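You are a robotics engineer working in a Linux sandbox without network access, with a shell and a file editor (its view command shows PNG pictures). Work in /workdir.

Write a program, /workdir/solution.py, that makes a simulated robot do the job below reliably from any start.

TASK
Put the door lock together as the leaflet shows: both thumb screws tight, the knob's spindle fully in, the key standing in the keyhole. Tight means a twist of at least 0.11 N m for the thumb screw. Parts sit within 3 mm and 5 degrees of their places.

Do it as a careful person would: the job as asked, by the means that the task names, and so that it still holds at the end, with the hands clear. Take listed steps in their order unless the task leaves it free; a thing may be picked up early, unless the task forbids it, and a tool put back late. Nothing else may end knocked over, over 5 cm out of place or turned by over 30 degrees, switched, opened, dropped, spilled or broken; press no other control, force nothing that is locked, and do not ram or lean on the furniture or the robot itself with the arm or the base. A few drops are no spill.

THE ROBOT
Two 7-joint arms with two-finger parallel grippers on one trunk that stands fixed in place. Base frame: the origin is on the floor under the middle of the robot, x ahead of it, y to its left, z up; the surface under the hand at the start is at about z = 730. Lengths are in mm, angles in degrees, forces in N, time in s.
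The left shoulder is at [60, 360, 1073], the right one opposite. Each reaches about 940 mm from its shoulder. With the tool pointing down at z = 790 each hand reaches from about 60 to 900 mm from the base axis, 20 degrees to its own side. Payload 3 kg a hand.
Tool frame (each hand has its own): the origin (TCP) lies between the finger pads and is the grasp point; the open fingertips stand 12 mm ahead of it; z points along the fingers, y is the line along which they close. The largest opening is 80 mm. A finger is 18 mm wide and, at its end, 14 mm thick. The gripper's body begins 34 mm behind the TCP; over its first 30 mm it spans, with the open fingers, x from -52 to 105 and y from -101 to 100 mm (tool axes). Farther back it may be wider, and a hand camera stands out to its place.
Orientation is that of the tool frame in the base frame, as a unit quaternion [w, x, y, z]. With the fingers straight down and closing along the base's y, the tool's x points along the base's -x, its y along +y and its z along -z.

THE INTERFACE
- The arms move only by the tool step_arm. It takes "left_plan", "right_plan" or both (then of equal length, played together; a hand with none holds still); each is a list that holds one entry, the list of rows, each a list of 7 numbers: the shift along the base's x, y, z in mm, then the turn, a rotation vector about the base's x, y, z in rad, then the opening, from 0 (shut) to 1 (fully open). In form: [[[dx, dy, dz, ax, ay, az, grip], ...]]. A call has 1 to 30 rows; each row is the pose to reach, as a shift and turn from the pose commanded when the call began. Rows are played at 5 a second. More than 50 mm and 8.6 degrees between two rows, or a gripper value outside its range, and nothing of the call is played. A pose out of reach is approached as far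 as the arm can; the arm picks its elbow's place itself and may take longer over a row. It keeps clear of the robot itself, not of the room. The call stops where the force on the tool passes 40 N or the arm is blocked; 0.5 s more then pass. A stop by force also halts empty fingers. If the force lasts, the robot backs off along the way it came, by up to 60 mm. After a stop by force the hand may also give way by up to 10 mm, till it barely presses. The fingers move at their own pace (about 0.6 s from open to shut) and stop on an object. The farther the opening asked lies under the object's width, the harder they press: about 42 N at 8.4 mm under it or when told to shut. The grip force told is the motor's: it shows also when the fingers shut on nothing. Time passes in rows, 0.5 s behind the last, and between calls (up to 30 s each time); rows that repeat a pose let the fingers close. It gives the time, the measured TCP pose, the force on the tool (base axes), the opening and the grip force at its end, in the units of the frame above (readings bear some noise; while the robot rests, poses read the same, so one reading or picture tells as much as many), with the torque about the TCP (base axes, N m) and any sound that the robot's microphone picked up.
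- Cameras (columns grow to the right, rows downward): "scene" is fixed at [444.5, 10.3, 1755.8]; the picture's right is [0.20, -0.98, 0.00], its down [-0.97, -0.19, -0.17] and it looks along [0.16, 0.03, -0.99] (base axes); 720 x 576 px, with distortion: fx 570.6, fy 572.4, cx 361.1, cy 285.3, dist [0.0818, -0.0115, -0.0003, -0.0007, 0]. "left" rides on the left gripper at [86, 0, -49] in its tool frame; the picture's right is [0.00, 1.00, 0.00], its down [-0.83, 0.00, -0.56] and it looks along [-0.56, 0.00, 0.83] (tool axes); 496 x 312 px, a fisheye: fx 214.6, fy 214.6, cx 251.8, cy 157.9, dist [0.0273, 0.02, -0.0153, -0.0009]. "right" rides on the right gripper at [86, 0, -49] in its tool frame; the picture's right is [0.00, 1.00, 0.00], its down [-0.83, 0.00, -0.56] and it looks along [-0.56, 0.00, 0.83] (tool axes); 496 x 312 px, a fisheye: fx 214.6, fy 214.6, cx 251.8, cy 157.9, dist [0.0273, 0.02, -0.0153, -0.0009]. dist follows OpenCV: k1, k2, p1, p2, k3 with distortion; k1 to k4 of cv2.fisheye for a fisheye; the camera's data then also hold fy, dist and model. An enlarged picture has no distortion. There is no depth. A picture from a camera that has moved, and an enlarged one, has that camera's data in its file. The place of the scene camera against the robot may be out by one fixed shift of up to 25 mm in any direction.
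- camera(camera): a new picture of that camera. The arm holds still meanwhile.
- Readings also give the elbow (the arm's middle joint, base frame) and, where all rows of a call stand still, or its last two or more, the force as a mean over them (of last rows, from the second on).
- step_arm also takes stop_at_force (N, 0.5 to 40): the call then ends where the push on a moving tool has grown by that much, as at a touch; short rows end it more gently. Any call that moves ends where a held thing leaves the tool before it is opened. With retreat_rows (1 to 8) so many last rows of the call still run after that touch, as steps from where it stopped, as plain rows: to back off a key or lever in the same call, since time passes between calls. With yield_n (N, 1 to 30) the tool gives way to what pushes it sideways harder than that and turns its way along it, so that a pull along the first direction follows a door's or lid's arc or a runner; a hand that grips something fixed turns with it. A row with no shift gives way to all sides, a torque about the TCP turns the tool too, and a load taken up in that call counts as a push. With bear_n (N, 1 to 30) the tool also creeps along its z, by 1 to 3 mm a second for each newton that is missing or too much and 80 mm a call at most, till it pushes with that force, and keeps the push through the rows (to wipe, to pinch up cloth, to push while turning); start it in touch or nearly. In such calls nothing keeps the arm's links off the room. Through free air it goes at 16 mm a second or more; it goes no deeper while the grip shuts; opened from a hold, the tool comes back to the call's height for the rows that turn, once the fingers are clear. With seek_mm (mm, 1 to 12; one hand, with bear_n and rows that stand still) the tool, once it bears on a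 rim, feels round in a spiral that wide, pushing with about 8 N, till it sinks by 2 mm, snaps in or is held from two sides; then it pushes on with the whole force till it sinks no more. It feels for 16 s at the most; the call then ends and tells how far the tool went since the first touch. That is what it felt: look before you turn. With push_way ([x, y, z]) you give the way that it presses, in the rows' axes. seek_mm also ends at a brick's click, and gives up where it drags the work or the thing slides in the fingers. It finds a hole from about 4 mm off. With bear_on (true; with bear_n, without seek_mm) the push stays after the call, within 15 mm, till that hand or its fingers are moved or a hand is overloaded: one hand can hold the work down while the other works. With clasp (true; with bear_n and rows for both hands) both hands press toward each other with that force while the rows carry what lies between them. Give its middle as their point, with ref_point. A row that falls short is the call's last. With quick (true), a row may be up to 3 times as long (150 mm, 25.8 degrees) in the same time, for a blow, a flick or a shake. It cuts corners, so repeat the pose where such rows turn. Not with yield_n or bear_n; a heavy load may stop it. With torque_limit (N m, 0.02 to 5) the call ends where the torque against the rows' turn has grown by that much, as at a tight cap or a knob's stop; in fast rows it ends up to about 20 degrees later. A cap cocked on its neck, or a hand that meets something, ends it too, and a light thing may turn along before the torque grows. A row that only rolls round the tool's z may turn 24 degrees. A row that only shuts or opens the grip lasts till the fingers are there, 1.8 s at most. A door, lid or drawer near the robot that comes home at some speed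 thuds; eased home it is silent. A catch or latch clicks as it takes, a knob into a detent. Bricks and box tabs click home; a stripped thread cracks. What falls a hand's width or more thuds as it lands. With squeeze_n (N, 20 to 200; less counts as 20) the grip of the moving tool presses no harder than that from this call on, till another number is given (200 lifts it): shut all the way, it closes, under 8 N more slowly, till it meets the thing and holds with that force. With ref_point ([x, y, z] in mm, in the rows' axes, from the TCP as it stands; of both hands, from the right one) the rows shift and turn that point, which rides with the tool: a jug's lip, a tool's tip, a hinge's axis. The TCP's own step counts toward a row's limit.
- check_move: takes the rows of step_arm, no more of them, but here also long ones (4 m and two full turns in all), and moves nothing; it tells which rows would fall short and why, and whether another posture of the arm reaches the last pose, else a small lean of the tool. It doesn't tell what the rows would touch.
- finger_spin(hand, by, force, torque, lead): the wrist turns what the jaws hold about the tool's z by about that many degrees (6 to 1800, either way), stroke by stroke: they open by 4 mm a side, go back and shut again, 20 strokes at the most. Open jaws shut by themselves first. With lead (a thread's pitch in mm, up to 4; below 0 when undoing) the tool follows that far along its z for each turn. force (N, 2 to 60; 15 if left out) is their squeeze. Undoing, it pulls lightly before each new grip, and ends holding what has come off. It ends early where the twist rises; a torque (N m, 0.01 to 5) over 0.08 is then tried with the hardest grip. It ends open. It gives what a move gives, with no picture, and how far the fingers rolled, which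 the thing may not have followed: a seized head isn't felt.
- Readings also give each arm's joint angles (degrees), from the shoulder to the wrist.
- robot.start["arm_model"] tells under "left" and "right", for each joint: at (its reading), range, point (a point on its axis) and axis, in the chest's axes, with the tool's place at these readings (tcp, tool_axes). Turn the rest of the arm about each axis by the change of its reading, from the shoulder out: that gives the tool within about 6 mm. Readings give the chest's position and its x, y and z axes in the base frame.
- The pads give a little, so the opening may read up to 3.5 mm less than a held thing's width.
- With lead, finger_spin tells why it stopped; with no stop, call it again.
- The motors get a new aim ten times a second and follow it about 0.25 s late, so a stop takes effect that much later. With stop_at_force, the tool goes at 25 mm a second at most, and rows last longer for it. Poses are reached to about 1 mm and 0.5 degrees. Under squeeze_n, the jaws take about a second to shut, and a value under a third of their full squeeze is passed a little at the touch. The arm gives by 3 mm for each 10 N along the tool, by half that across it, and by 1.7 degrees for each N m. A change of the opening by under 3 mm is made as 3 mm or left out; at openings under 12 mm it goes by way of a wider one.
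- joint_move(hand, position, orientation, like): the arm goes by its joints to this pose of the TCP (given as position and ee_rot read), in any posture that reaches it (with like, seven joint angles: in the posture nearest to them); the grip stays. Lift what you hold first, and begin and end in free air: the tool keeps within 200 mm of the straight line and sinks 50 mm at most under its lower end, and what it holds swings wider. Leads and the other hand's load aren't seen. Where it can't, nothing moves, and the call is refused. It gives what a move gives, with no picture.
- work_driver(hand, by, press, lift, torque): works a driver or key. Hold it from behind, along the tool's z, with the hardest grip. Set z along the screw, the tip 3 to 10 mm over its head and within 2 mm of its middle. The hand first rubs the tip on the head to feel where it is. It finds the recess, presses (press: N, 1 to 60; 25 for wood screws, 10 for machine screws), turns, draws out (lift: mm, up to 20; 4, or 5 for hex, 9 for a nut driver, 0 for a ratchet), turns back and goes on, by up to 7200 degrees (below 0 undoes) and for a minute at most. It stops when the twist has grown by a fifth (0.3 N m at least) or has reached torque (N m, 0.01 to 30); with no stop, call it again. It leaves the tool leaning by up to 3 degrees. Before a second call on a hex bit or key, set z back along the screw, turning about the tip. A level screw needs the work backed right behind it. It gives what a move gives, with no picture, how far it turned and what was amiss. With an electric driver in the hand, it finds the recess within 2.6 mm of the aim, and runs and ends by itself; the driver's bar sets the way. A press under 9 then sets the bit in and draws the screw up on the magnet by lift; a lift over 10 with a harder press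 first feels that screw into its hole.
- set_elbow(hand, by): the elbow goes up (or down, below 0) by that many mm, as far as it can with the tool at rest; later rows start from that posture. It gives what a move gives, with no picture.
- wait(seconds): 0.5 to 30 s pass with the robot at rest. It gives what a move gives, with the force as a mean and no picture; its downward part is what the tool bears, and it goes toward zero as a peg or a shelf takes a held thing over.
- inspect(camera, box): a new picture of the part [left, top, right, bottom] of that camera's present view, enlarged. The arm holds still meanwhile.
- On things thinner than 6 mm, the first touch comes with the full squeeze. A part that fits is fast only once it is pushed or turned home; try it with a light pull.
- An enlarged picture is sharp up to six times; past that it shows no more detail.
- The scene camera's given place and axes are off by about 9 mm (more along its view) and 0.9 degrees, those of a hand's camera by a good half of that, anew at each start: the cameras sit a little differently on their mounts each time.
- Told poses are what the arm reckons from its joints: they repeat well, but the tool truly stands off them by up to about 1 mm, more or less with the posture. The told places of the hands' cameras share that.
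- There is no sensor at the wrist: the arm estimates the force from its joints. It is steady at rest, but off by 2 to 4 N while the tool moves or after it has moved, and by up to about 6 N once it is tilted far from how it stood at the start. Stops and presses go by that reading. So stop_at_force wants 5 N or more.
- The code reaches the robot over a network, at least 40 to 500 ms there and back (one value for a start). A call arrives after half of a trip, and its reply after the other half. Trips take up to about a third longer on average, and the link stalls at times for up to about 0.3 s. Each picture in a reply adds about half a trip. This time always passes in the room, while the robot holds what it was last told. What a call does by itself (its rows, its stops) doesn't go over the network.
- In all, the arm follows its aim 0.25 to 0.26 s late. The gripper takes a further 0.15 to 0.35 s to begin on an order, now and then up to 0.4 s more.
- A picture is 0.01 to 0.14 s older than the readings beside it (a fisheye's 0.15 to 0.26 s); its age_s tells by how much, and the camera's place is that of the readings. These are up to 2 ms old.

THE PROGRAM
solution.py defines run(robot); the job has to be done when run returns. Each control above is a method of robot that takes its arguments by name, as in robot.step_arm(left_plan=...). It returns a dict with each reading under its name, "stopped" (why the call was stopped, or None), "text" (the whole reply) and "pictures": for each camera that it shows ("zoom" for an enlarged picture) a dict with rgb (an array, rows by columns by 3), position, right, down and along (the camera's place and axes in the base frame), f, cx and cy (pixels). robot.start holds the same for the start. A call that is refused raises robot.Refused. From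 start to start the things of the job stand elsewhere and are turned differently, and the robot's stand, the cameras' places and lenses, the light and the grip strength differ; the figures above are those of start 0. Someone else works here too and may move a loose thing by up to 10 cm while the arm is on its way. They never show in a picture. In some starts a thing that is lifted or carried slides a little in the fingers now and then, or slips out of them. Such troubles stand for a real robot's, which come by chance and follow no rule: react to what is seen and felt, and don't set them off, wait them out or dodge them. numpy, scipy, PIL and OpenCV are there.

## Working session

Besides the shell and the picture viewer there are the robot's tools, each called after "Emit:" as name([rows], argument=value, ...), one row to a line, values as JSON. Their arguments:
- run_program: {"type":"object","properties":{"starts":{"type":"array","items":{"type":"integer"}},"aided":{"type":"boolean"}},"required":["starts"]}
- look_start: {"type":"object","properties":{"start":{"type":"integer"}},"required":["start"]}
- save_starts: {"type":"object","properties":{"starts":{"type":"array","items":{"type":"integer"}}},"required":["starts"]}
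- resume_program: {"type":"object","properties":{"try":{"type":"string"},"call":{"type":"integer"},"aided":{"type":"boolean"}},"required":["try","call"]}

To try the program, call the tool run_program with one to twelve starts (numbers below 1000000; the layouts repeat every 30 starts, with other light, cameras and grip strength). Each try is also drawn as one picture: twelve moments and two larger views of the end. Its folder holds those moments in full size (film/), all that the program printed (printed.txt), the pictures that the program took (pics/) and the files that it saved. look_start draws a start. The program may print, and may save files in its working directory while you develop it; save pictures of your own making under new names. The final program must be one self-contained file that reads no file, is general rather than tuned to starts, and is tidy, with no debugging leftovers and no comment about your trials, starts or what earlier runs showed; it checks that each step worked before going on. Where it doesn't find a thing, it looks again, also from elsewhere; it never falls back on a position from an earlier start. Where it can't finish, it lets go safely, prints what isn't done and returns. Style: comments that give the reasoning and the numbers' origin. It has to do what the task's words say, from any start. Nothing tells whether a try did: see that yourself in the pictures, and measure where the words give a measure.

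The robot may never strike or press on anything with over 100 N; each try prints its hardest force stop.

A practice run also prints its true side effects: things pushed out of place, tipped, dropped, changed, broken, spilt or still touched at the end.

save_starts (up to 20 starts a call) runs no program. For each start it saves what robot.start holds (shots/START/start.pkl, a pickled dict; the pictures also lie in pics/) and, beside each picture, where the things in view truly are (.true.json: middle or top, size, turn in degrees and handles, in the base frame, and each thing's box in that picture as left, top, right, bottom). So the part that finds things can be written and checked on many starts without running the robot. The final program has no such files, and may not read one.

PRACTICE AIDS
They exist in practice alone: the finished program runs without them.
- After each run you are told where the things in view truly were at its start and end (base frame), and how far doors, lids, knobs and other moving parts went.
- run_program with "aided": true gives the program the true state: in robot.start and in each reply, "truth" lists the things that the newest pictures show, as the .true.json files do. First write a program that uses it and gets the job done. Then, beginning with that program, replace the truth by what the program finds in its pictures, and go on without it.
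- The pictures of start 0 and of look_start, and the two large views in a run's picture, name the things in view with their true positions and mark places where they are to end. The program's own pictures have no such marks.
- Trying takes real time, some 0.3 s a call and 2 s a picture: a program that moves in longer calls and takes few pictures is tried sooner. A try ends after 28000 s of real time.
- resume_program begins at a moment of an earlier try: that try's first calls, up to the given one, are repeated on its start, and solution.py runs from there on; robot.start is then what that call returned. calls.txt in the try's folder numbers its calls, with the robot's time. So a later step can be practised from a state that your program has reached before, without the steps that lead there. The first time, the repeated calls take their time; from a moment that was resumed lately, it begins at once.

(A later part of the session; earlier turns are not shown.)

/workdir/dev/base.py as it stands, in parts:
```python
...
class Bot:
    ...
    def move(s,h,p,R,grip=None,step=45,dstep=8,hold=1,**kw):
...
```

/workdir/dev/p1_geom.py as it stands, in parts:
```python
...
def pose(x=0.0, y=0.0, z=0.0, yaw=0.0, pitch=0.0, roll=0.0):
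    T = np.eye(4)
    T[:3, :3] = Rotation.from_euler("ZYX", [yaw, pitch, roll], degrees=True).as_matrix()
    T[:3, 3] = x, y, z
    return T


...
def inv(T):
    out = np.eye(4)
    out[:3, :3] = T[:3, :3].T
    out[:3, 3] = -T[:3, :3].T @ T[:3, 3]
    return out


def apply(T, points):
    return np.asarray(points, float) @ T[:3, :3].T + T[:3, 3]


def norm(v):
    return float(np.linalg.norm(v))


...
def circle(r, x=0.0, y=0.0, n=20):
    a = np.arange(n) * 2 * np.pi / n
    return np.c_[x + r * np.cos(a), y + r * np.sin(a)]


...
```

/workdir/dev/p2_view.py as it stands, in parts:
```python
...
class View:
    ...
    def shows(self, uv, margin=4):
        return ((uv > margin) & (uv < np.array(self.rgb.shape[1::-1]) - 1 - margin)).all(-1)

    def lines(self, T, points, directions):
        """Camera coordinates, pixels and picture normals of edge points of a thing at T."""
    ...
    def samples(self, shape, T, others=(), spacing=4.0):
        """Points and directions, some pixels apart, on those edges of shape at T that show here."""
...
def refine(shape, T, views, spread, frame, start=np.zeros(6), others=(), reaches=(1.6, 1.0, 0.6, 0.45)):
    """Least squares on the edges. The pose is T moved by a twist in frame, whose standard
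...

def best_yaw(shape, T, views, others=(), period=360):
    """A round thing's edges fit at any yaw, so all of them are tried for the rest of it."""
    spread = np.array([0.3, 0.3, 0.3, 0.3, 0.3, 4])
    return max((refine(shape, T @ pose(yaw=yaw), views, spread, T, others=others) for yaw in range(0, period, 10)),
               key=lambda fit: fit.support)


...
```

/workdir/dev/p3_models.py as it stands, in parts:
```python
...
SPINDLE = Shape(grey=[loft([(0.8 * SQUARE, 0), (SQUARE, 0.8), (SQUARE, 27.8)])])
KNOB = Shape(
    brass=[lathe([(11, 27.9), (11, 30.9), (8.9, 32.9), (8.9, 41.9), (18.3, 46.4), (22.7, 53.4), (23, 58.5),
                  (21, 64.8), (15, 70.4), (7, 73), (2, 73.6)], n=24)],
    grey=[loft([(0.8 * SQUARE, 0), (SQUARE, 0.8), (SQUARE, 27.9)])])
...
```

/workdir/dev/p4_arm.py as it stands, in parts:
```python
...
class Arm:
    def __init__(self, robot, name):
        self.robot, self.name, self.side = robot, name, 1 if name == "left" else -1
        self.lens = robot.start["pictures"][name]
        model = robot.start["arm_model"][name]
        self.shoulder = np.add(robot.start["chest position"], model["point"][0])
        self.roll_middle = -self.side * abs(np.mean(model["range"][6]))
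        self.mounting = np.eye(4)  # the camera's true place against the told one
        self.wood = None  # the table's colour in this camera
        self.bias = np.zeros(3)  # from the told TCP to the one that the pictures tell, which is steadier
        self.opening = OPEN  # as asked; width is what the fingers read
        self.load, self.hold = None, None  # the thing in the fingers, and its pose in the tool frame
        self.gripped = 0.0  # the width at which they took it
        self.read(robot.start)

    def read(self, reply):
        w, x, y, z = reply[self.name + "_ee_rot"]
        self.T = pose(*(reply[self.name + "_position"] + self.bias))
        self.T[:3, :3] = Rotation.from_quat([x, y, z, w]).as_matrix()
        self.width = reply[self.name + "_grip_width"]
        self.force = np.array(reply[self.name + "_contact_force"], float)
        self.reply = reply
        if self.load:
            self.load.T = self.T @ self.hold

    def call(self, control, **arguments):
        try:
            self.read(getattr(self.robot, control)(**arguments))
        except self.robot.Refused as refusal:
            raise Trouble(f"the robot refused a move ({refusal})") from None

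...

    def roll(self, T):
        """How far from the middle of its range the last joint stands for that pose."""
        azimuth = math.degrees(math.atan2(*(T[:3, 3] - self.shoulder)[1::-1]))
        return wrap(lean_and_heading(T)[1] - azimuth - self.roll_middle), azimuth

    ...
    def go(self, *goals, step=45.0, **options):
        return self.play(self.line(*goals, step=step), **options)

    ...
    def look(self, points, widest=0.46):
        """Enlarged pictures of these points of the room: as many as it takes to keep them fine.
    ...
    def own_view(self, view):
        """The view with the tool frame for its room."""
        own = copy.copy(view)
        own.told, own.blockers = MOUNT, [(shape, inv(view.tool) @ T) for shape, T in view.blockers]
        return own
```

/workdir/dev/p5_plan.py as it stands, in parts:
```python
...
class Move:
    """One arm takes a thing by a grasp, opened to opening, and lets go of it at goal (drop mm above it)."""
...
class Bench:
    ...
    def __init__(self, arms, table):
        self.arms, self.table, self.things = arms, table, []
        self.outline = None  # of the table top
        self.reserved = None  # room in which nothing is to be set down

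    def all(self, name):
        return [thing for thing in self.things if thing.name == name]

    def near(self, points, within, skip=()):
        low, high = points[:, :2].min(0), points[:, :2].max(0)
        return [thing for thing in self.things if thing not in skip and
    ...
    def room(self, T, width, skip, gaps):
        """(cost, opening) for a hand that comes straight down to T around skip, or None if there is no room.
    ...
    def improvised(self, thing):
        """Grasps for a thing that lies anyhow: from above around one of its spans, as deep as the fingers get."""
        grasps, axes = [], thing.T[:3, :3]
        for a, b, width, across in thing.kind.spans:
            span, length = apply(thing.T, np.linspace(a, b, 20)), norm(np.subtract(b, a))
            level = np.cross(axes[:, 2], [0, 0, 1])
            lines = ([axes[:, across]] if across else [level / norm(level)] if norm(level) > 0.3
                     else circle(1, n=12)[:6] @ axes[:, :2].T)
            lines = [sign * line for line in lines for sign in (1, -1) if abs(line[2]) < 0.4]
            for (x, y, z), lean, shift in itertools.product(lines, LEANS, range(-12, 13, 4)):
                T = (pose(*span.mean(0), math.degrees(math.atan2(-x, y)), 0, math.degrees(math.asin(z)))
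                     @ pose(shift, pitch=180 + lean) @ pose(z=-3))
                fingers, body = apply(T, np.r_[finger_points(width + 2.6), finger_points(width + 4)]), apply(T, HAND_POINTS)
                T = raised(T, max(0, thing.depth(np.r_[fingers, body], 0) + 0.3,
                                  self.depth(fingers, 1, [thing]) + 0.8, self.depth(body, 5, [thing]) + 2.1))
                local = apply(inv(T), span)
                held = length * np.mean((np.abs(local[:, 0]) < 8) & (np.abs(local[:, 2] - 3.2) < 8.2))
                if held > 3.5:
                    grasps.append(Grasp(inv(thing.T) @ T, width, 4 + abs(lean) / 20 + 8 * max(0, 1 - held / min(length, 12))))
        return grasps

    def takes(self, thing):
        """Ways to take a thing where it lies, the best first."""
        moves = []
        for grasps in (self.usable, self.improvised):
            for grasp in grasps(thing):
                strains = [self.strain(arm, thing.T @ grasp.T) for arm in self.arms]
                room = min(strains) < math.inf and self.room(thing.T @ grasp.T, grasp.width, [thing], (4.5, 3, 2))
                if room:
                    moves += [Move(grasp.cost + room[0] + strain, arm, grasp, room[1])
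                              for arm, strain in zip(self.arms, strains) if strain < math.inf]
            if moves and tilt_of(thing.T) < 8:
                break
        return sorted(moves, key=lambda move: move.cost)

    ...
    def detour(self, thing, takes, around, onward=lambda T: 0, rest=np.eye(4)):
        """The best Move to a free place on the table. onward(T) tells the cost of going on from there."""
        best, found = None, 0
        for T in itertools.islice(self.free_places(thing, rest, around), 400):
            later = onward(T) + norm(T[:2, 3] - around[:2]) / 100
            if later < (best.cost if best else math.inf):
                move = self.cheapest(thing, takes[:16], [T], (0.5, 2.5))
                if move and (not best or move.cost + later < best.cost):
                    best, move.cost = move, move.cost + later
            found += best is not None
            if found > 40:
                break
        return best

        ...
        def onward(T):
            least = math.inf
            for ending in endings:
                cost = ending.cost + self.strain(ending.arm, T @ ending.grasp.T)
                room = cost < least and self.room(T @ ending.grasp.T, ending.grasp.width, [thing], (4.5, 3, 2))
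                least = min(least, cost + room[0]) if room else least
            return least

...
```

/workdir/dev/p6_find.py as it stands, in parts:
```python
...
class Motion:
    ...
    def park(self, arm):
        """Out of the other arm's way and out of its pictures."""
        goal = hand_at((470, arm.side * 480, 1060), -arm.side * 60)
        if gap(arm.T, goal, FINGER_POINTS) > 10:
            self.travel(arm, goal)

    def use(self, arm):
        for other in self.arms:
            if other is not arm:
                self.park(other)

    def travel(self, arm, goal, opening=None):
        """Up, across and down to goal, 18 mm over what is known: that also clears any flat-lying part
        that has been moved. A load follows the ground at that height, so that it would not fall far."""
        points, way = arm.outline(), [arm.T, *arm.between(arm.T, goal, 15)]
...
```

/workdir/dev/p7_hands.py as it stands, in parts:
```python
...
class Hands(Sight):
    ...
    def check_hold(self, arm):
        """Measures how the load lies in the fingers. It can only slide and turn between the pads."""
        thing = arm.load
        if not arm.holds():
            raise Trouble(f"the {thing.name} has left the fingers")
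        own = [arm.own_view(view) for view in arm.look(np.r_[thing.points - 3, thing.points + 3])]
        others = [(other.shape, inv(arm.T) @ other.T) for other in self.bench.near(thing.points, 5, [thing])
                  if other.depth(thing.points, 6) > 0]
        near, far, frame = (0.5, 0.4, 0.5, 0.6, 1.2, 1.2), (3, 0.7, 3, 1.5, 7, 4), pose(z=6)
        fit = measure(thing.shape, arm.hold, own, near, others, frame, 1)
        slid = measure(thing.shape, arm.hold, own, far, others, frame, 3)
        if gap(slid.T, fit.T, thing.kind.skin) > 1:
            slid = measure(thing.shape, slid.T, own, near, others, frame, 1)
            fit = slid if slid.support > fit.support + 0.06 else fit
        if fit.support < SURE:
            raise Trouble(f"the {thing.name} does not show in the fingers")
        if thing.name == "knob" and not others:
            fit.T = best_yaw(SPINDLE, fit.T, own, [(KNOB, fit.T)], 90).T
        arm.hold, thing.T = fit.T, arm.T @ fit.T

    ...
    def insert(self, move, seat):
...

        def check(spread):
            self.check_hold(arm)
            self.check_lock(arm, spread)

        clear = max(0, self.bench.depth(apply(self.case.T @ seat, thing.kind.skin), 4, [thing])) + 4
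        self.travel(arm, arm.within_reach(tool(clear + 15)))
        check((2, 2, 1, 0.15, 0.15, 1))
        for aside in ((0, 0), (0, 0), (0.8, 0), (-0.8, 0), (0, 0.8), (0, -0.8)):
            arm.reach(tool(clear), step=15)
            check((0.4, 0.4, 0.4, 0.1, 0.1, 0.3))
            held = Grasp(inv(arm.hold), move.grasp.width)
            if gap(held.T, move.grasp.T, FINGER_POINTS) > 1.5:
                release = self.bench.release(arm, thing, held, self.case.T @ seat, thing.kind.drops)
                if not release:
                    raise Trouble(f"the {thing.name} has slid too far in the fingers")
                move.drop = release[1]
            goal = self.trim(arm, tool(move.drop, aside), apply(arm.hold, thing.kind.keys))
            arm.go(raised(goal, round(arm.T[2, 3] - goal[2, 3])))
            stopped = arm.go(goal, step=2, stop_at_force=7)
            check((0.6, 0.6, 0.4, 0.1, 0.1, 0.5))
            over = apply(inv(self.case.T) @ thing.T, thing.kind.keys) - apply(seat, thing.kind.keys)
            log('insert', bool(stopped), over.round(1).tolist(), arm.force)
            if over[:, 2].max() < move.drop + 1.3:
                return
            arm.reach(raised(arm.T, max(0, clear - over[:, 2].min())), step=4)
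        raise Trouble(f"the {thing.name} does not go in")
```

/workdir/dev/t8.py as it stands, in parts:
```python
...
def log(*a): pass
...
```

```bash
cd /workdir && rm -rf dev_bak6 && cp -r dev dev_bak6 && python3 - <<'EOF'
import re
def sub(path, old, new, count=1):
    s=open(path).read()
    assert s.count(old)>=1, (path, old)
    assert count!=1 or s.count(old)==1, (path, old, s.count(old))
    open(path,'w').write(s.replace(old,new))

# --- spindle yaw
sub('dev/p2_view.py','''def best_yaw(shape, T, views, others=(), period=360):
    """A round thing's edges fit at any yaw, so all of them are tried for the rest of it."""
    spread = np.array([0.3, 0.3, 0.3, 0.3, 0.3, 4])
    return max((refine(shape, T @ pose(yaw=yaw), views, spread, T, others=others) for yaw in range(0, period, 10)),
               key=lambda fit: fit.support)
''','''def best_yaw(shape, T, views, others=()):
    """A round thing's edges fit at any yaw, so all of them are tried for the rest of it."""
    spread = np.array([0.3, 0.3, 0.3, 0.3, 0.3, 4])
    return max((refine(shape, T @ pose(yaw=yaw), views, spread, T, others=others) for yaw in range(0, 360, 10)),
               key=lambda fit: fit.support)


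def spindle_yaw(T, view):
    """The knob's pose T, turned as its square spindle shows. The spindle's long edges lie too close together to
    be told apart by nearness, so each degree is scored by the slopes right on them, give or take 0.8 mm."""
    slopes = [cv2.Sobel(view.tone, cv2.CV_32F, *order, scale=1 / 8) for order in ((1, 0), (0, 1))]
    shifts = np.mgrid[-4:5, -4:5].reshape(2, -1, 1).T.swapaxes(0, 1) * 0.2 * view.f / apply(inv(view.camera), T[:3, 3])[2]

    def score(turned):
        points, directions = view.samples(SPINDLE, turned, [(KNOB, turned)], 2.0)
        if len(points) < 40:
            return 0
        _, uv, normal = view.lines(turned, points, directions)
        across = sum(cv2.remap(slope, np.float32(uv + shifts), None, cv2.INTER_LINEAR) * share[:, None]
                     for slope, share in zip(slopes, normal.T))
        return (np.sqrt(np.linalg.norm(across, axis=2)) - 0.12).sum(1).max()  # 0.12: what the grain gives

    return max((T @ pose(yaw=yaw) for yaw in sorted(range(-45, 45), key=abs)), key=score)
''')
sub('dev/p7_hands.py','''            fit.T = best_yaw(SPINDLE, fit.T, own, [(KNOB, fit.T)], 90).T
''','''            fit.T = spindle_yaw(fit.T, arm.own_view(arm.look(apply(arm.T @ fit.T, SPINDLE.points), 2)[0]))
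''')

# --- posture
sub('dev/p4_arm.py','''        self.gripped = 0.0  # the width at which they took it
        self.read(robot.start)
''','''        self.gripped = 0.0  # the width at which they took it
        self.read(robot.start)
        self.first_posture = self.angles
''')
sub('dev/p4_arm.py','''        self.force = np.array(reply[self.name + "_contact_force"], float)
''','''        self.angles = [float(angle) for angle in reply[self.name + "_joint angles"]]
''')
sub('dev/p4_arm.py','''    def roll(self, T):
''','''    def winding(self):
        """With the upper arm upright, the first and third joints share one axis. Over many moves
        they can turn against each other till one meets its stop, and the hand then falls short."""
        return abs(self.angles[0] - self.angles[2])

    def unwind(self):
        x, y, z, w = Rotation.from_matrix(self.T[:3, :3]).as_quat().tolist()
        self.call("joint_move", hand=self.name, position=self.T[:3, 3].tolist(), orientation=[w, x, y, z],
                  like=self.first_posture[:6] + self.angles[6:])

    def roll(self, T):
''')
sub('dev/p6_find.py','''            self.travel(arm, goal)

    def use(self, arm):
        for other in self.arms:
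            if other is not arm:
                self.park(other)
''','''            self.travel(arm, goal)
            if arm.winding() > 60:
                arm.unwind()

    def use(self, arm):
        """Gives this arm the table to itself, in a posture that leaves its joints room."""
        for other in self.arms:
            if other is not arm or arm.winding() > 150:
                self.park(other)
''')

# --- jitter
sub('dev/p5_plan.py','''        self.reserved = None  # room in which nothing is to be set down
''','''        self.reserved = None  # room in which nothing is to be set down
        self.unrest, self.dice = 0, np.random.default_rng(1)

    def whim(self):
        """A random cost, so that a way which has failed twice is not chosen again and again."""
        return self.unrest * self.dice.random()
''')
sub('dev/p5_plan.py','''                    moves += [Move(grasp.cost + room[0] + strain, arm, grasp, room[1])''','''                    moves += [Move(grasp.cost + room[0] + strain + self.whim(), arm, grasp, room[1])''')
sub('dev/p5_plan.py','''            later = onward(T) + norm(T[:2, 3] - around[:2]) / 100
''','''            later = onward(T) + norm(T[:2, 3] - around[:2]) / 100 + self.whim()
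''')

# --- insert
sub('dev/p7_hands.py','''        for aside in ((0, 0), (0, 0), (0.8, 0), (-0.8, 0), (0, 0.8), (0, -0.8)):
''','''        for aside in ((0, 0), (0, 0), *circle(0.5, n=4), *circle(1, n=4)):
''')
sub('dev/p7_hands.py','''            stopped = arm.go(goal, step=2, stop_at_force=7)
''','''            arm.go(goal, step=2, stop_at_force=7)
''')
sub('dev/p7_hands.py','''            log('insert', bool(stopped), over.round(1).tolist(), arm.force)
            if over[:, 2].max() < move.drop + 1.3:
''','''            if over[:, 2].max() < max(move.drop + 1.3, 2.5):  # whatever a part can land on is 3.7 mm high or more
''')

# --- righting
sub('dev/p5_plan.py','''(np.abs(local[:, 0]) < 8) & (np.abs(local[:, 2] - 3.2) < 8.2)''','''(np.abs(local[:, 0]) < 9) & (np.abs(local[:, 2] - 3.2) < 9.3)''')
EOF
cat dev/t10.py; cat dev/t8.py
```

```text
__name__='x'; exec(open('/workdir/dev/t8.py').read())
def fall(thing,T):
    # quasi-static: lower the middle by small rolls
    P=thing.shape.points[ConvexHull(thing.shape.points).vertices]-thing.kind.skin.mean(0); up=T[2,:3].copy(); R=T.copy(); rng=np.random.default_rng(0)
    for it in range(400):
        c=up+rng.normal(0,0.02,(30,3)); c/=np.linalg.norm(c,axis=1,keepdims=True); h=-(P@c.T).min(0)
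        if h.min()<-(P@up).min(): up=c[h.argmin()]
    w=T[:3,:3]@up; Q=nudge(np.r_[0,0,0,Rotation.align_vectors([[0,0,1]],[w])[0].as_rotvec(degrees=True)]); m=apply(T,thing.shape.middle)
    N=pose(*m)@Q@pose(*-m)@T; return raised(N,730-apply(N,thing.shape.points)[:,2].min())
class Sim2(Sim):
    def take(s,thing,move):
        Sim.take(s,thing,move); OUT[-1]=f"[t{tilt_of(thing.T):.0f} {move.arm.name[0].upper()}{move.cost:.0f} lean{180-tilt_of(move.arm.T):.0f}>{180-tilt_of(move.goal@move.grasp.T):.0f} d{move.drop}"
    def set_down(s,move):
        t=move.arm.load; s.settle(t,fall(t,move.goal) if tilt_of(move.goal)>1 else move.goal); OUT[-1]+=f' rel{tilt_of(move.goal):.0f}]'; move.arm.load=None
rng=np.random.default_rng(int(sys.argv[1])); want=sys.argv[3:] 
for n in rng.permutation(30)[:int(sys.argv[2])]:
    S=found(n); S.persist(S.make_room)
    for k,(name,seat) in enumerate(STEPS):
        loose=[t for t in S.bench.all(name) if t.seat is None]; thing=loose[0]
        if name!='cover' and (not want or name.split()[0] in want) and not (name=='lever' and len(loose)>1) and not (name=='thumb screw' and len(loose)>1):
            rests=list(tumbled(thing.kind))[:4]; rest=rests[rng.integers(len(rests))]
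            for _ in range(200):
                c=thing.middle+rng.uniform(0,1)*(S.case.middle-thing.middle)+rng.normal(0,25,3)
                T=pose(*c[:2],730,rng.uniform(0,360))@pose(*-apply(rest,thing.shape.middle)[:2])@rest; p=apply(raised(T,1),thing.kind.skin)
                if S.bench.depth(p*[1,1,0]+[0,0,731],1,[thing])<0 and S.bench.inset(p)>0: break
            thing.T=T; S.__class__=Sim2; OUT.clear(); t0=time.time()
            try: S.persist(S.install,name,seat)
            except Stuck as e: OUT.append(f'STUCK {e} t{tilt_of(thing.T):.0f}')
            print(n,name,' '.join(OUT[:4]+OUT[4:][-1:]),f'{time.time()-t0:.0f}s',flush=True); S.__class__=Sim
        thing.seat=seat if name!='thumb screw' else pose(*seat[:2,3],HOME); thing.T=S.case.T@thing.seat
# plan simulator: found things (cached), perfect hands
exec(open('/workdir/dev/lib.py').read())
OUT=[]
def log(*a): pass
def save_state(*a): pass
class Sim(Job):
    def confirm(s,name,sightings,thing=None,sides=1): return sightings[0][1]
    def take(s,thing,move):
        move.arm.T=thing.T@move.grasp.T; move.arm.load,move.arm.hold=thing,inv(move.grasp.T); s.t=thing
        OUT.append(f"{thing.name.split()[-1][:3] if 'bolt' not in thing.name else thing.name[:4]}{move.arm.name[0].upper()}{move.cost:.0f}")
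    def set_down(s,move): s.settle(move.arm.load,move.goal); OUT[-1]+='>(%d,%d)'%tuple(move.arm.load.middle[:2]); move.arm.load=None
    def insert(s,move,seat): move.arm.load.T=s.case.T@seat
    def let_go(s,arm,*a): arm.load=None
    def check_lock(s,*a): pass
    def locate(s,*a): return True
    def tighten(s,screw):
        screw.seat=pose(*screw.seat[:2,3],HOME); screw.T=s.case.T@screw.seat; return True
Arm.look=lambda *a: []
def found(n):
    S=Sim(FakeRobot(n)); f=f'/workdir/dev/cal/found{n}.pkl'
    if not os.path.exists(f):
        V=survey(n)
        for a,v in zip(S.arms,(V[0],V[-1])): a.mounting,a.wood=v.arm.mounting,v.arm.wood
        for v in V: v.arm=S.arms[v.arm.name=='right']
        S.case=S.add('case',S.find_case(V)[0]); S.find_parts(V)
        pickle.dump((S.bench.outline,[(t.name,t.T) for t in S.bench.things]),open(f,'wb'))
    S.bench.outline,th=pickle.load(open(f,'rb')); S.bench.things=[]
    for name,T in th: S.add(name,T)
    S.case=S.bench.all('case')[0]; return S
if __name__=='__main__':
  for n in map(int,sys.argv[1:]):
    S=found(n); t0=time.time(); OUT.clear()
    try: S.persist(S.make_room); S.assemble()
    except Stuck as e: OUT.append(f'STUCK {e}')
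    print(n,' '.join(OUT),f'[{time.time()-t0:.0f}s]',flush=True)
```

```bash
cd /workdir && grep -h "finger_spin" runs/02[3-7]_*/log.txt | sed -E 's/^\[[^]]*\]//; s/-?[0-9]+(\.[0-9]+)?/N/g' | sort | uniq -c | sort -rn | cut -c1-420; grep -h "\] screw " runs/02[3-7]_*/log.txt | cut -c1-100; grep -h "seated" runs/027_*/log.txt | cut -c1-100 | head -70
```

```text
     21    ! finger_spin {'hand': 'left', 'by': N, 'lead': N, 'torque': N} fingers rolled: N | strokes: N
     18    ! finger_spin {'hand': 'right', 'by': N, 'lead': N, 'torque': N} fingers rolled: N | strokes: N
     11    ! finger_spin {'hand': 'left', 'by': np.floatN(N), 'lead': N, 'torque': N} fingers rolled: N | strokes: N | stopped: the twist at the wrist rose to the torque asked for
      8    ! finger_spin {'hand': 'right', 'by': np.floatN(N), 'lead': N, 'torque': N} fingers rolled: N | strokes: N | stopped: the twist at the wrist rose to the torque asked for
      2    ! finger_spin {'hand': 'left', 'by': np.floatN(N), 'lead': N, 'torque': N} fingers rolled: N | strokes: N
      1    ! finger_spin {'hand': 'right', 'by': np.floatN(N), 'lead': N, 'torque': N} fingers rolled: N | strokes: N
      1    ! finger_spin {'hand': 'right', 'by': N, 'lead': N, 'torque': N} fingers rolled: N | strokes: N | stopped: the twist at the wrist rose to the torque asked for
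[910s c556] screw 14.263256562010838 True [682.66  15.83] -120.36095639694913
[1119s c594] screw 14.096096766038954 True [681.3   15.98] -119.11885267967001
[1131s c469] screw 13.995996151390045 True [661.81  15.67] 89.6205524254479
[1361s c511] screw 14.302563101330179 True [661.6   15.56] 90.27082981574684
[1035s c603] screw 14.452836002612798 True [634.69 -30.24] -90.9044611024008
[1262s c648] screw 14.48355551416978 False [632.52 -30.94] -89.71027006698569
[1305s c663] screw 14.364387813283088 True [632.04 -31.07] -89.5285956788597
[906s c507] screw 14.674832262076848 True [636.37 -76.13] 179.904779445884
[1149s c549] screw 13.887763604859629 True [636.69 -77.21] 179.2444986053126
[1115s c511] screw 14.178755046492597 True [658.86  60.64] -90.17136459047634
[1346s c557] screw 14.194595782720285 True [657.06  60.42] -89.25348240148048
[947s c737] screw 14.167701090791184 True [683.77   0.02] -120.34214518887096
[1156s c783] screw 14.383337058901702 True [683.65  -0.55] -120.53151714486394
[1026s c494] screw 14.678350489575223 True [647.55  74.05] 120.40044157829222
[1253s c539] screw 14.456080829162147 True [646.19  73.72] 119.47691606137022
[813s c526] screw 14.238183128541436 True [663.82  54.34] -131.33966316180607
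[1008s c562] screw 14.345083606712137 True [663.03  53.38] -130.39176521199624
[831s c620] screw 14.353872728108854 True [634.03  90.41] -91.0092041775466
[942s c655] screw 16.324998228643153 False [633.52  90.51] -90.9162603097884
[1002s c667] screw 14.878466236092436 False [632.95  90.62] -89.57899971739509
[1057s c677] screw 14.160779679188067 True [632.16  89.77] -89.17235338258237
[686s c512] screw 14.63426567653471 True [685.83  12.43] -120.31134701680202
[891s c558] screw 14.478841073328795 True [684.65  12.41] -119.74168536434905
[207s c127] seated [-0.19 -0.11  0.13  0.1  -0.1  -0.42]
[240s c165] seated [-0.08  0.21  0.2  -0.03 -0.08 -0.86]
[274s c201] seated [-0.05 -0.22  0.15  0.01 -0.07 -0.02]
[307s c238] seated [ 0.22  0.22  0.35  0.01 -0.16 -0.39]
[552s c493] seated [-0.52  0.43  0.38  0.02 -0.21 -0.  ]
[611s c542] seated [0.19 0.06 0.22 0.12 0.07 0.08]
[680s c595] seated [ 0.16 -0.31 -0.22  0.05 -0.11  0.72]
[748s c685] seated [ 0.06 -0.28 -0.1  -0.22 -0.23 -0.05]
[782s c725] seated [ 0.16 -0.14  0.8  -0.02 -0.08 -0.05]
[977s c764] seated [-0.06  0.08  0.84  0.03 -0.03  0.01]
[1195s c812] seated [-0.26  0.18  0.53 -0.04 -0.05  0.01]
[1231s c842] seated [ 0.07 -0.63 -0.4   0.1   0.02  0.02]
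[247s c125] seated [ 0.13 -0.28  0.16  0.02  0.16  0.04]
[301s c151] seated [-0.26  0.19  0.24 -0.01 -0.02  0.44]
[352s c177] seated [-0.08 -0.22 -0.14  0.05 -0.13 -0.57]
[401s c202] seated [-0.37  0.09  0.48 -0.    0.15  0.06]
[446s c227] seated [-0.23 -0.51  0.24 -0.12  0.03  0.01]
[655s c325] seated [ 0.52 -0.17  0.2   0.13  0.12 -0.1 ]
[721s c375] seated [-0.63  0.11 -0.41 -0.09  0.15  0.69]
[782s c433] seated [ 0.15 -0.28 -0.02 -0.11 -0.13 -0.62]
[849s c483] seated [-0.12 -0.37  0.61 -0.02 -0.09 -0.04]
[1066s c521] seated [ 0.06 -0.06  0.68  0.02  0.    0.02]
[1302s c564] seated [-0.06  0.2   0.46  0.03  0.04  0.08]
[1355s c594] seated [-0.32 -1.64 -1.52  0.44  0.15 -0.38]
[1395s c622] seated [-0.28 -0.38 -0.27  0.08  0.13 -0.03]
[446s c256] seated [ 0.08 -0.37  0.02 -0.02 -0.05 -0.05]
[304s c181] seated [-0.39 -0.03 -0.19 -0.08  0.39  0.15]
[345s c220] seated [ 0.11 -0.18  0.1  -0.09 -0.08  0.34]
[386s c258] seated [ 0.34 -0.24  0.17 -0.06 -0.07 -0.08]
[426s c295] seated [-0.11  0.31  0.04 -0.07 -0.16 -0.23]
[461s c337] seated [-0.43  0.34  0.39 -0.22 -0.15 -0.01]
[506s c374] seated [ 0.37 -0.25  0.11 -0.14  0.1   0.33]
[551s c411] seated [-0.26 -0.11 -0.27  0.03 -0.04  0.28]
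[597s c471] seated [ 0.06 -0.08  0.02 -0.15 -0.16 -0.44]
[638s c509] seated [ 0.14  0.07  0.69  0.07 -0.01  0.07]
[842s c550] seated [-0.23  0.14  0.42  0.05 -0.06  0.05]
[1060s c595] seated [-0.64  0.49  0.24 -0.03 -0.08  0.04]
[1100s c622] seated [-0.29  0.05  0.07 -0.01  0.15  0.4 ]
[402s c260] seated [ 0.01  0.19 -0.16  0.46  0.11 -0.03]
[432s c296] seated [-0.27 -0.18  0.22 -0.03 -0.03  0.46]
[460s c332] seated [-0.3   0.58  0.12 -0.01 -0.09 -0.  ]
[489s c368] seated [-0.09  0.28  0.06 -0.03 -0.19 -0.53]
[546s c439] seated [-0.04 -0.53  0.02  0.05 -0.45  0.04]
[576s c473] seated [ 0.06  0.38  0.43  0.05  0.07 -0.55]
[602s c507] seated [-0.01 -0.1  -0.04  0.02  0.05  0.54]
[632s c562] seated [-0.52  0.25  0.1   0.1   0.11 -0.19]
[659s c603] seated [ 0.13  0.15  0.75  0.01 -0.04  0.02]
[857s c645] seated [-0.03  0.34  0.58 -0.05 -0.15  0.01]
[1096s c706] seated [-0.36  0.2  -0.02  0.03 -0.19 -0.01]
[1285s c795] seated [-0.49 -0.52 -0.42  0.16 -0.07  0.31]
[197s c149] seated [ 0.02  0.47  0.01  0.08 -0.11  0.02]
[232s c189] seated [-0.1   0.51  0.19 -0.06 -0.06  0.08]
[266s c227] seated [-0.06  0.53  0.2  -0.04 -0.1   0.06]
[300s c266] seated [ 0.25  0.58  0.37 -0.03 -0.19 -0.24]
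[332s c316] seated [ 0.48  0.23  0.39 -0.02 -0.48  0.02]
[368s c351] seated [ 0.46  0.08  0.47  0.02  0.13 -0.16]
[438s c405] seated [-0.09 -0.55 -0.32 -0.01 -0.15  0.82]
[477s c465] seated [-0.03  0.02 -0.41  0.03  0.04 -0.57]
[511s c501] seated [ 0.13 -0.16  0.81  0.01 -0.02  0.03]
[714s c539] seated [ 0.03  0.15  0.64  0.06 -0.02  0.02]
[928s c585] seated [ 0.23  0.77  1.05 -0.19 -0.01 -0.02]
[963s c613] seated [-0.39 -0.53 -0.43  0.09 -0.03  0.37]
[328s c171] seated [-0.15  0.24  0.22  0.14 -0.11 -0.22]
```

```bash
cd /workdir && f=$(grep -l "c594\] seated" runs/027_*/log.txt); echo $f; awk '/== knob/{p=1} p' $f | cut -c1-190 | head -70
```

```text
runs/027_start101/log.txt
[1253s c539] == knob right True cost 0.0 grasp [-0.   0.  60.3] [ 0. -0.  0.  0.] 55.2 0
[1265s c542]   fit 429 knob  v1 n212 s0.60 d [ 0.31 -0.08 -0.11 -0.   -0.   -0.09] sd [0.32 0.17 0.54 0.3  0.24 2.24]
[1268s c544]   fit 430 knob  v2 n504 s0.64 d [ 0.03  0.1  -0.34 -0.02  0.02  0.01] sd [0.22 0.12 0.28 0.24 0.21 1.32]
[1277s c549]   fit 431 knob hand v1 n339 s0.75 d [ 0.02 -0.12 -0.24  0.21 -0.22 -0.02] sd [0.28 0.14 0.24 0.32 0.45 1.15]
[1277s c549]   fit 432 knob hand v1 n333 s0.77 d [ 0.38 -0.14 -0.53  0.25 -0.42 -0.03] sd [0.32 0.18 0.23 0.44 0.49 2.92]
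[1285s c551]   fit 433 knob hand v1 n343 s0.80 d [ 0.09  0.01 -0.07 -0.09  0.05  0.09] sd [0.27 0.14 0.24 0.3  0.43 1.14]
[1285s c551]   fit 434 knob hand v1 n340 s0.81 d [ 0.31 -0.   -0.28 -0.11 -0.03  0.63] sd [0.33 0.16 0.27 0.4  0.47 2.79]
[1285s c552]   fit 435 cover  v1 n1303 s0.74 d [ 0.1   0.41 -0.9  -0.01  0.    0.4 ] sd [0.13 0.23 0.36 0.14 0.15 0.16]
[1288s c554]   fit 436 knob hand v1 n372 s0.83 d [ 0.09 -0.05 -0.11  0.27 -0.03  0.07] sd [0.26 0.14 0.23 0.27 0.4  1.1 ]
[1288s c554]   fit 437 knob hand v1 n372 s0.83 d [ 0.23 -0.03 -0.22  0.32 -0.1   0.69] sd [0.33 0.15 0.27 0.29 0.43 2.13]
[1288s c555]   fit 438 cover  v1 n1200 s0.82 d [-0.05 -0.36 -0.29 -0.    0.01  0.03] sd [0.12 0.15 0.2  0.1  0.1  0.14]
[1296s c558]   fit 439 knob hand v1 n300 s0.86 d [ 0.09  0.12 -0.05  0.03 -0.07  0.02] sd [0.24 0.12 0.2  0.38 0.56 1.14]
[1296s c558]   fit 440 knob hand v1 n301 s0.86 d [ 0.19  0.13 -0.13  0.09 -0.11  0.2 ] sd [0.28 0.13 0.23 0.48 0.63 2.77]
[1296s c560]   fit 441 cover  v2 n1506 s0.81 d [-0.13  0.12  0.11 -0.01 -0.01  0.01] sd [0.11 0.12 0.15 0.09 0.09 0.14]
[1296s c560] insert False [[-0.2, 0.3, 0.6], [-0.2, 0.2, 0.6]] [1.1 0.8 0.1]
[1302s c563]   fit 442 cover  v1 n1443 s0.74 d [-0.03 -0.02 -0.16  0.01  0.01 -0.02] sd [0.14 0.17 0.22 0.09 0.09 0.14]
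[1302s c564]   fit 443 knob  v1 n311 s0.86 d [-0.13 -0.12  0.46 -0.05  0.01  0.08] sd [0.21 0.25 0.34 0.47 0.49 1.75]
[1302s c564] seated [-0.06  0.2   0.46  0.03  0.04  0.08]
[1302s c564] ## checkpoint 11 call 564
[1302s c564] == key left True cost 0.0 grasp [-0. -0. 65.] [ 0. -0.  0. 90.] 13.0 0
[1314s c567]   fit 444 key  v1 n258 s0.79 d [-0.04  1.93 -0.02 -0.07 -0.01  1.27] sd [0.48 0.11 0.74 0.2  0.29 0.68]
[1316s c569]   fit 445 key  v2 n415 s0.76 d [ 0.02 -0.02 -0.12 -0.02 -0.01  0.14] sd [0.46 0.09 0.71 0.17 0.29 0.51]
[1328s c575]   fit 446 key hand v1 n233 s0.70 d [ 0.1  -0.01  0.12  0.06 -0.16  0.05] sd [0.4  0.16 0.37 0.23 0.84 0.84]
[1328s c575]   fit 447 key hand v1 n235 s0.72 d [ 0.22  0.06  0.27  0.02 -0.76 -0.35] sd [1.67 0.19 1.38 0.25 1.24 1.12]
[1338s c578]   fit 448 key hand v1 n259 s0.89 d [ 0.08  0.03  0.07 -0.    0.11 -0.06] sd [0.39 0.13 0.35 0.19 0.72 0.69]
[1338s c578]   fit 449 key hand v1 n258 s0.90 d [ 0.79  0.04 -0.45  0.01 -0.73 -0.1 ] sd [1.26 0.14 0.98 0.19 1.13 0.81]
[1338s c578]   fit 450 key hand v1 n259 s0.89 d [ 0.01  0.01 -0.01  0.01 -0.03 -0.  ] sd [0.39 0.13 0.34 0.18 0.69 0.68]
[1338s c580]   fit 451 cover  v2 n2202 s0.89 d [-0.43 -0.6   1.26 -0.   -0.01 -0.35] sd [0.1  0.1  0.13 0.12 0.11 0.09]
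[1341s c582]   fit 452 key hand v1 n262 s0.88 d [ 0.04  0.01  0.04  0.04  0.06 -0.08] sd [0.39 0.13 0.35 0.2  0.66 0.79]
[1341s c582]   fit 453 key hand v1 n262 s0.88 d [ 0.7   0.03 -0.52  0.06 -0.37 -0.2 ] sd [1.22 0.15 0.91 0.22 1.11 0.99]
[1341s c584]   fit 454 cover  v2 n2198 s0.89 d [-0.01  0.12 -0.17  0.01  0.01 -0.03] sd [0.1  0.09 0.11 0.09 0.08 0.08]
[1349s c587]   fit 455 key hand v1 n165 s0.85 d [ 0.04  0.    0.01  0.02 -0.05  0.  ] sd [0.38 0.12 0.34 0.28 1.01 0.8 ]
[1349s c587]   fit 456 key hand v1 n161 s0.86 d [ 0.5  -0.01 -0.3  -0.01 -0.87  0.1 ] sd [1.28 0.15 0.99 0.36 2.34 1.07]
[1349s c589]   fit 457 cover  v2 n1962 s0.87 d [ 0.05  0.04  0.01 -0.01 -0.   -0.01] sd [0.11 0.1  0.1  0.08 0.08 0.09]
[1349s c589] insert False [[-0.4, -0.1, 0.4], [-0.4, -0.1, 0.4]] [ 0.9  0.7 -0.6]
[1355s c593]   fit 458 cover  v2 n2265 s0.90 d [-0.01  0.16 -0.02  0.01 -0.    0.02] sd [0.09 0.09 0.11 0.09 0.08 0.08]
[1355s c594]   fit 459 key  v1 n191 s0.79 d [ 1.79  0.76 -1.52 -0.35  0.31 -0.38] sd [0.5  0.31 0.72 0.52 0.79 0.98]
[1355s c594] seated [-0.32 -1.64 -1.52  0.44  0.15 -0.38]
[1355s c594] == key left True cost 0.0 grasp [-0. -0. 65.] [ 0. -0.  0. 90.] 13.0 0
[1360s c596]   fit 460 key  v1 n156 s0.80 d [ 1.12  0.57 -0.07 -0.02 -0.    0.56] sd [0.38 0.24 0.72 0.24 0.28 0.87]
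[1363s c598]   fit 461 key  v2 n340 s0.80 d [-0.49 -0.39  0.41 -0.1  -0.06  0.08] sd [0.36 0.22 0.62 0.21 0.27 0.62]
[1374s c604]   fit 462 key hand v1 n256 s0.80 d [-0.19 -0.03 -0.14  0.16 -0.68 -0.18] sd [0.4  0.13 0.37 0.2  0.87 0.73]
[1374s c604]   fit 463 key hand v1 n269 s0.85 d [ 0.89  0.07 -0.39  0.32 -4.13 -0.29] sd [1.2  0.15 0.88 0.24 1.32 0.92]
[1374s c604]   fit 464 key hand v1 n250 s0.86 d [ 0.01 -0.01 -0.01 -0.03 -0.22 -0.01] sd [0.39 0.14 0.34 0.21 0.7  0.73]
[1377s c606]   fit 465 key hand v1 n256 s0.87 d [ 0.02 -0.   -0.01 -0.02 -0.02  0.06] sd [0.39 0.14 0.36 0.2  0.54 0.71]
[1377s c606]   fit 466 key hand v1 n256 s0.88 d [ 0.64 -0.02 -0.57 -0.03  0.1   0.07] sd [1.43 0.16 1.2  0.23 1.17 0.86]
[1377s c608]   fit 467 cover  v2 n2201 s0.91 d [ 0.09  0.03 -0.03  0.02  0.03  0.02] sd [0.1  0.1  0.13 0.12 0.11 0.09]
[1381s c610]   fit 468 key hand v1 n259 s0.86 d [ 0.06 -0.    0.01 -0.    0.3   0.13] sd [0.4  0.14 0.38 0.21 0.7  0.74]
[1381s c610]   fit 469 key hand v1 n262 s0.87 d [ 0.69 -0.03 -0.6  -0.03  0.38  0.17] sd [1.59 0.16 1.37 0.24 1.07 0.9 ]
[1381s c612]   fit 470 cover  v2 n2167 s0.91 d [-0.1  -0.22 -0.02 -0.    0.   -0.01] sd [0.09 0.09 0.11 0.09 0.08 0.08]
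[1389s c615]   fit 471 key hand v1 n167 s0.85 d [ 0.02 -0.   -0.03  0.01  0.09 -0.03] sd [0.39 0.12 0.35 0.3  1.07 0.79]
[1389s c615]   fit 472 key hand v1 n158 s0.88 d [ 0.77 -0.01 -0.84 -0.02  0.52 -0.11] sd [1.36 0.16 1.19 0.38 1.69 1.09]
[1389s c615]   fit 473 key hand v1 n166 s0.88 d [ 0.03 -0.   -0.02 -0.    0.06 -0.02] sd [0.38 0.13 0.34 0.3  1.03 0.78]
[1389s c617]   fit 474 cover  v2 n1986 s0.88 d [-0.08  0.27  0.01  0.    0.   -0.02] sd [0.1  0.1  0.1  0.08 0.08 0.09]
[1389s c617] insert False [[-0.3, -0.2, 0.6], [-0.2, -0.2, 0.6]] [0.5 1.7 0.8]
[1395s c621]   fit 475 cover  v2 n2243 s0.90 d [ 0.15 -0.24  0.12 -0.01 -0.01  0.03] sd [0.09 0.09 0.12 0.09 0.08 0.08]
[1395s c622]   fit 476 key  v1 n299 s0.82 d [ 0.48  0.05 -0.27 -0.15  0.01 -0.03] sd [0.48 0.3  0.75 0.52 0.8  0.62]
[1395s c622] seated [-0.28 -0.38 -0.27  0.08  0.13 -0.03]
```

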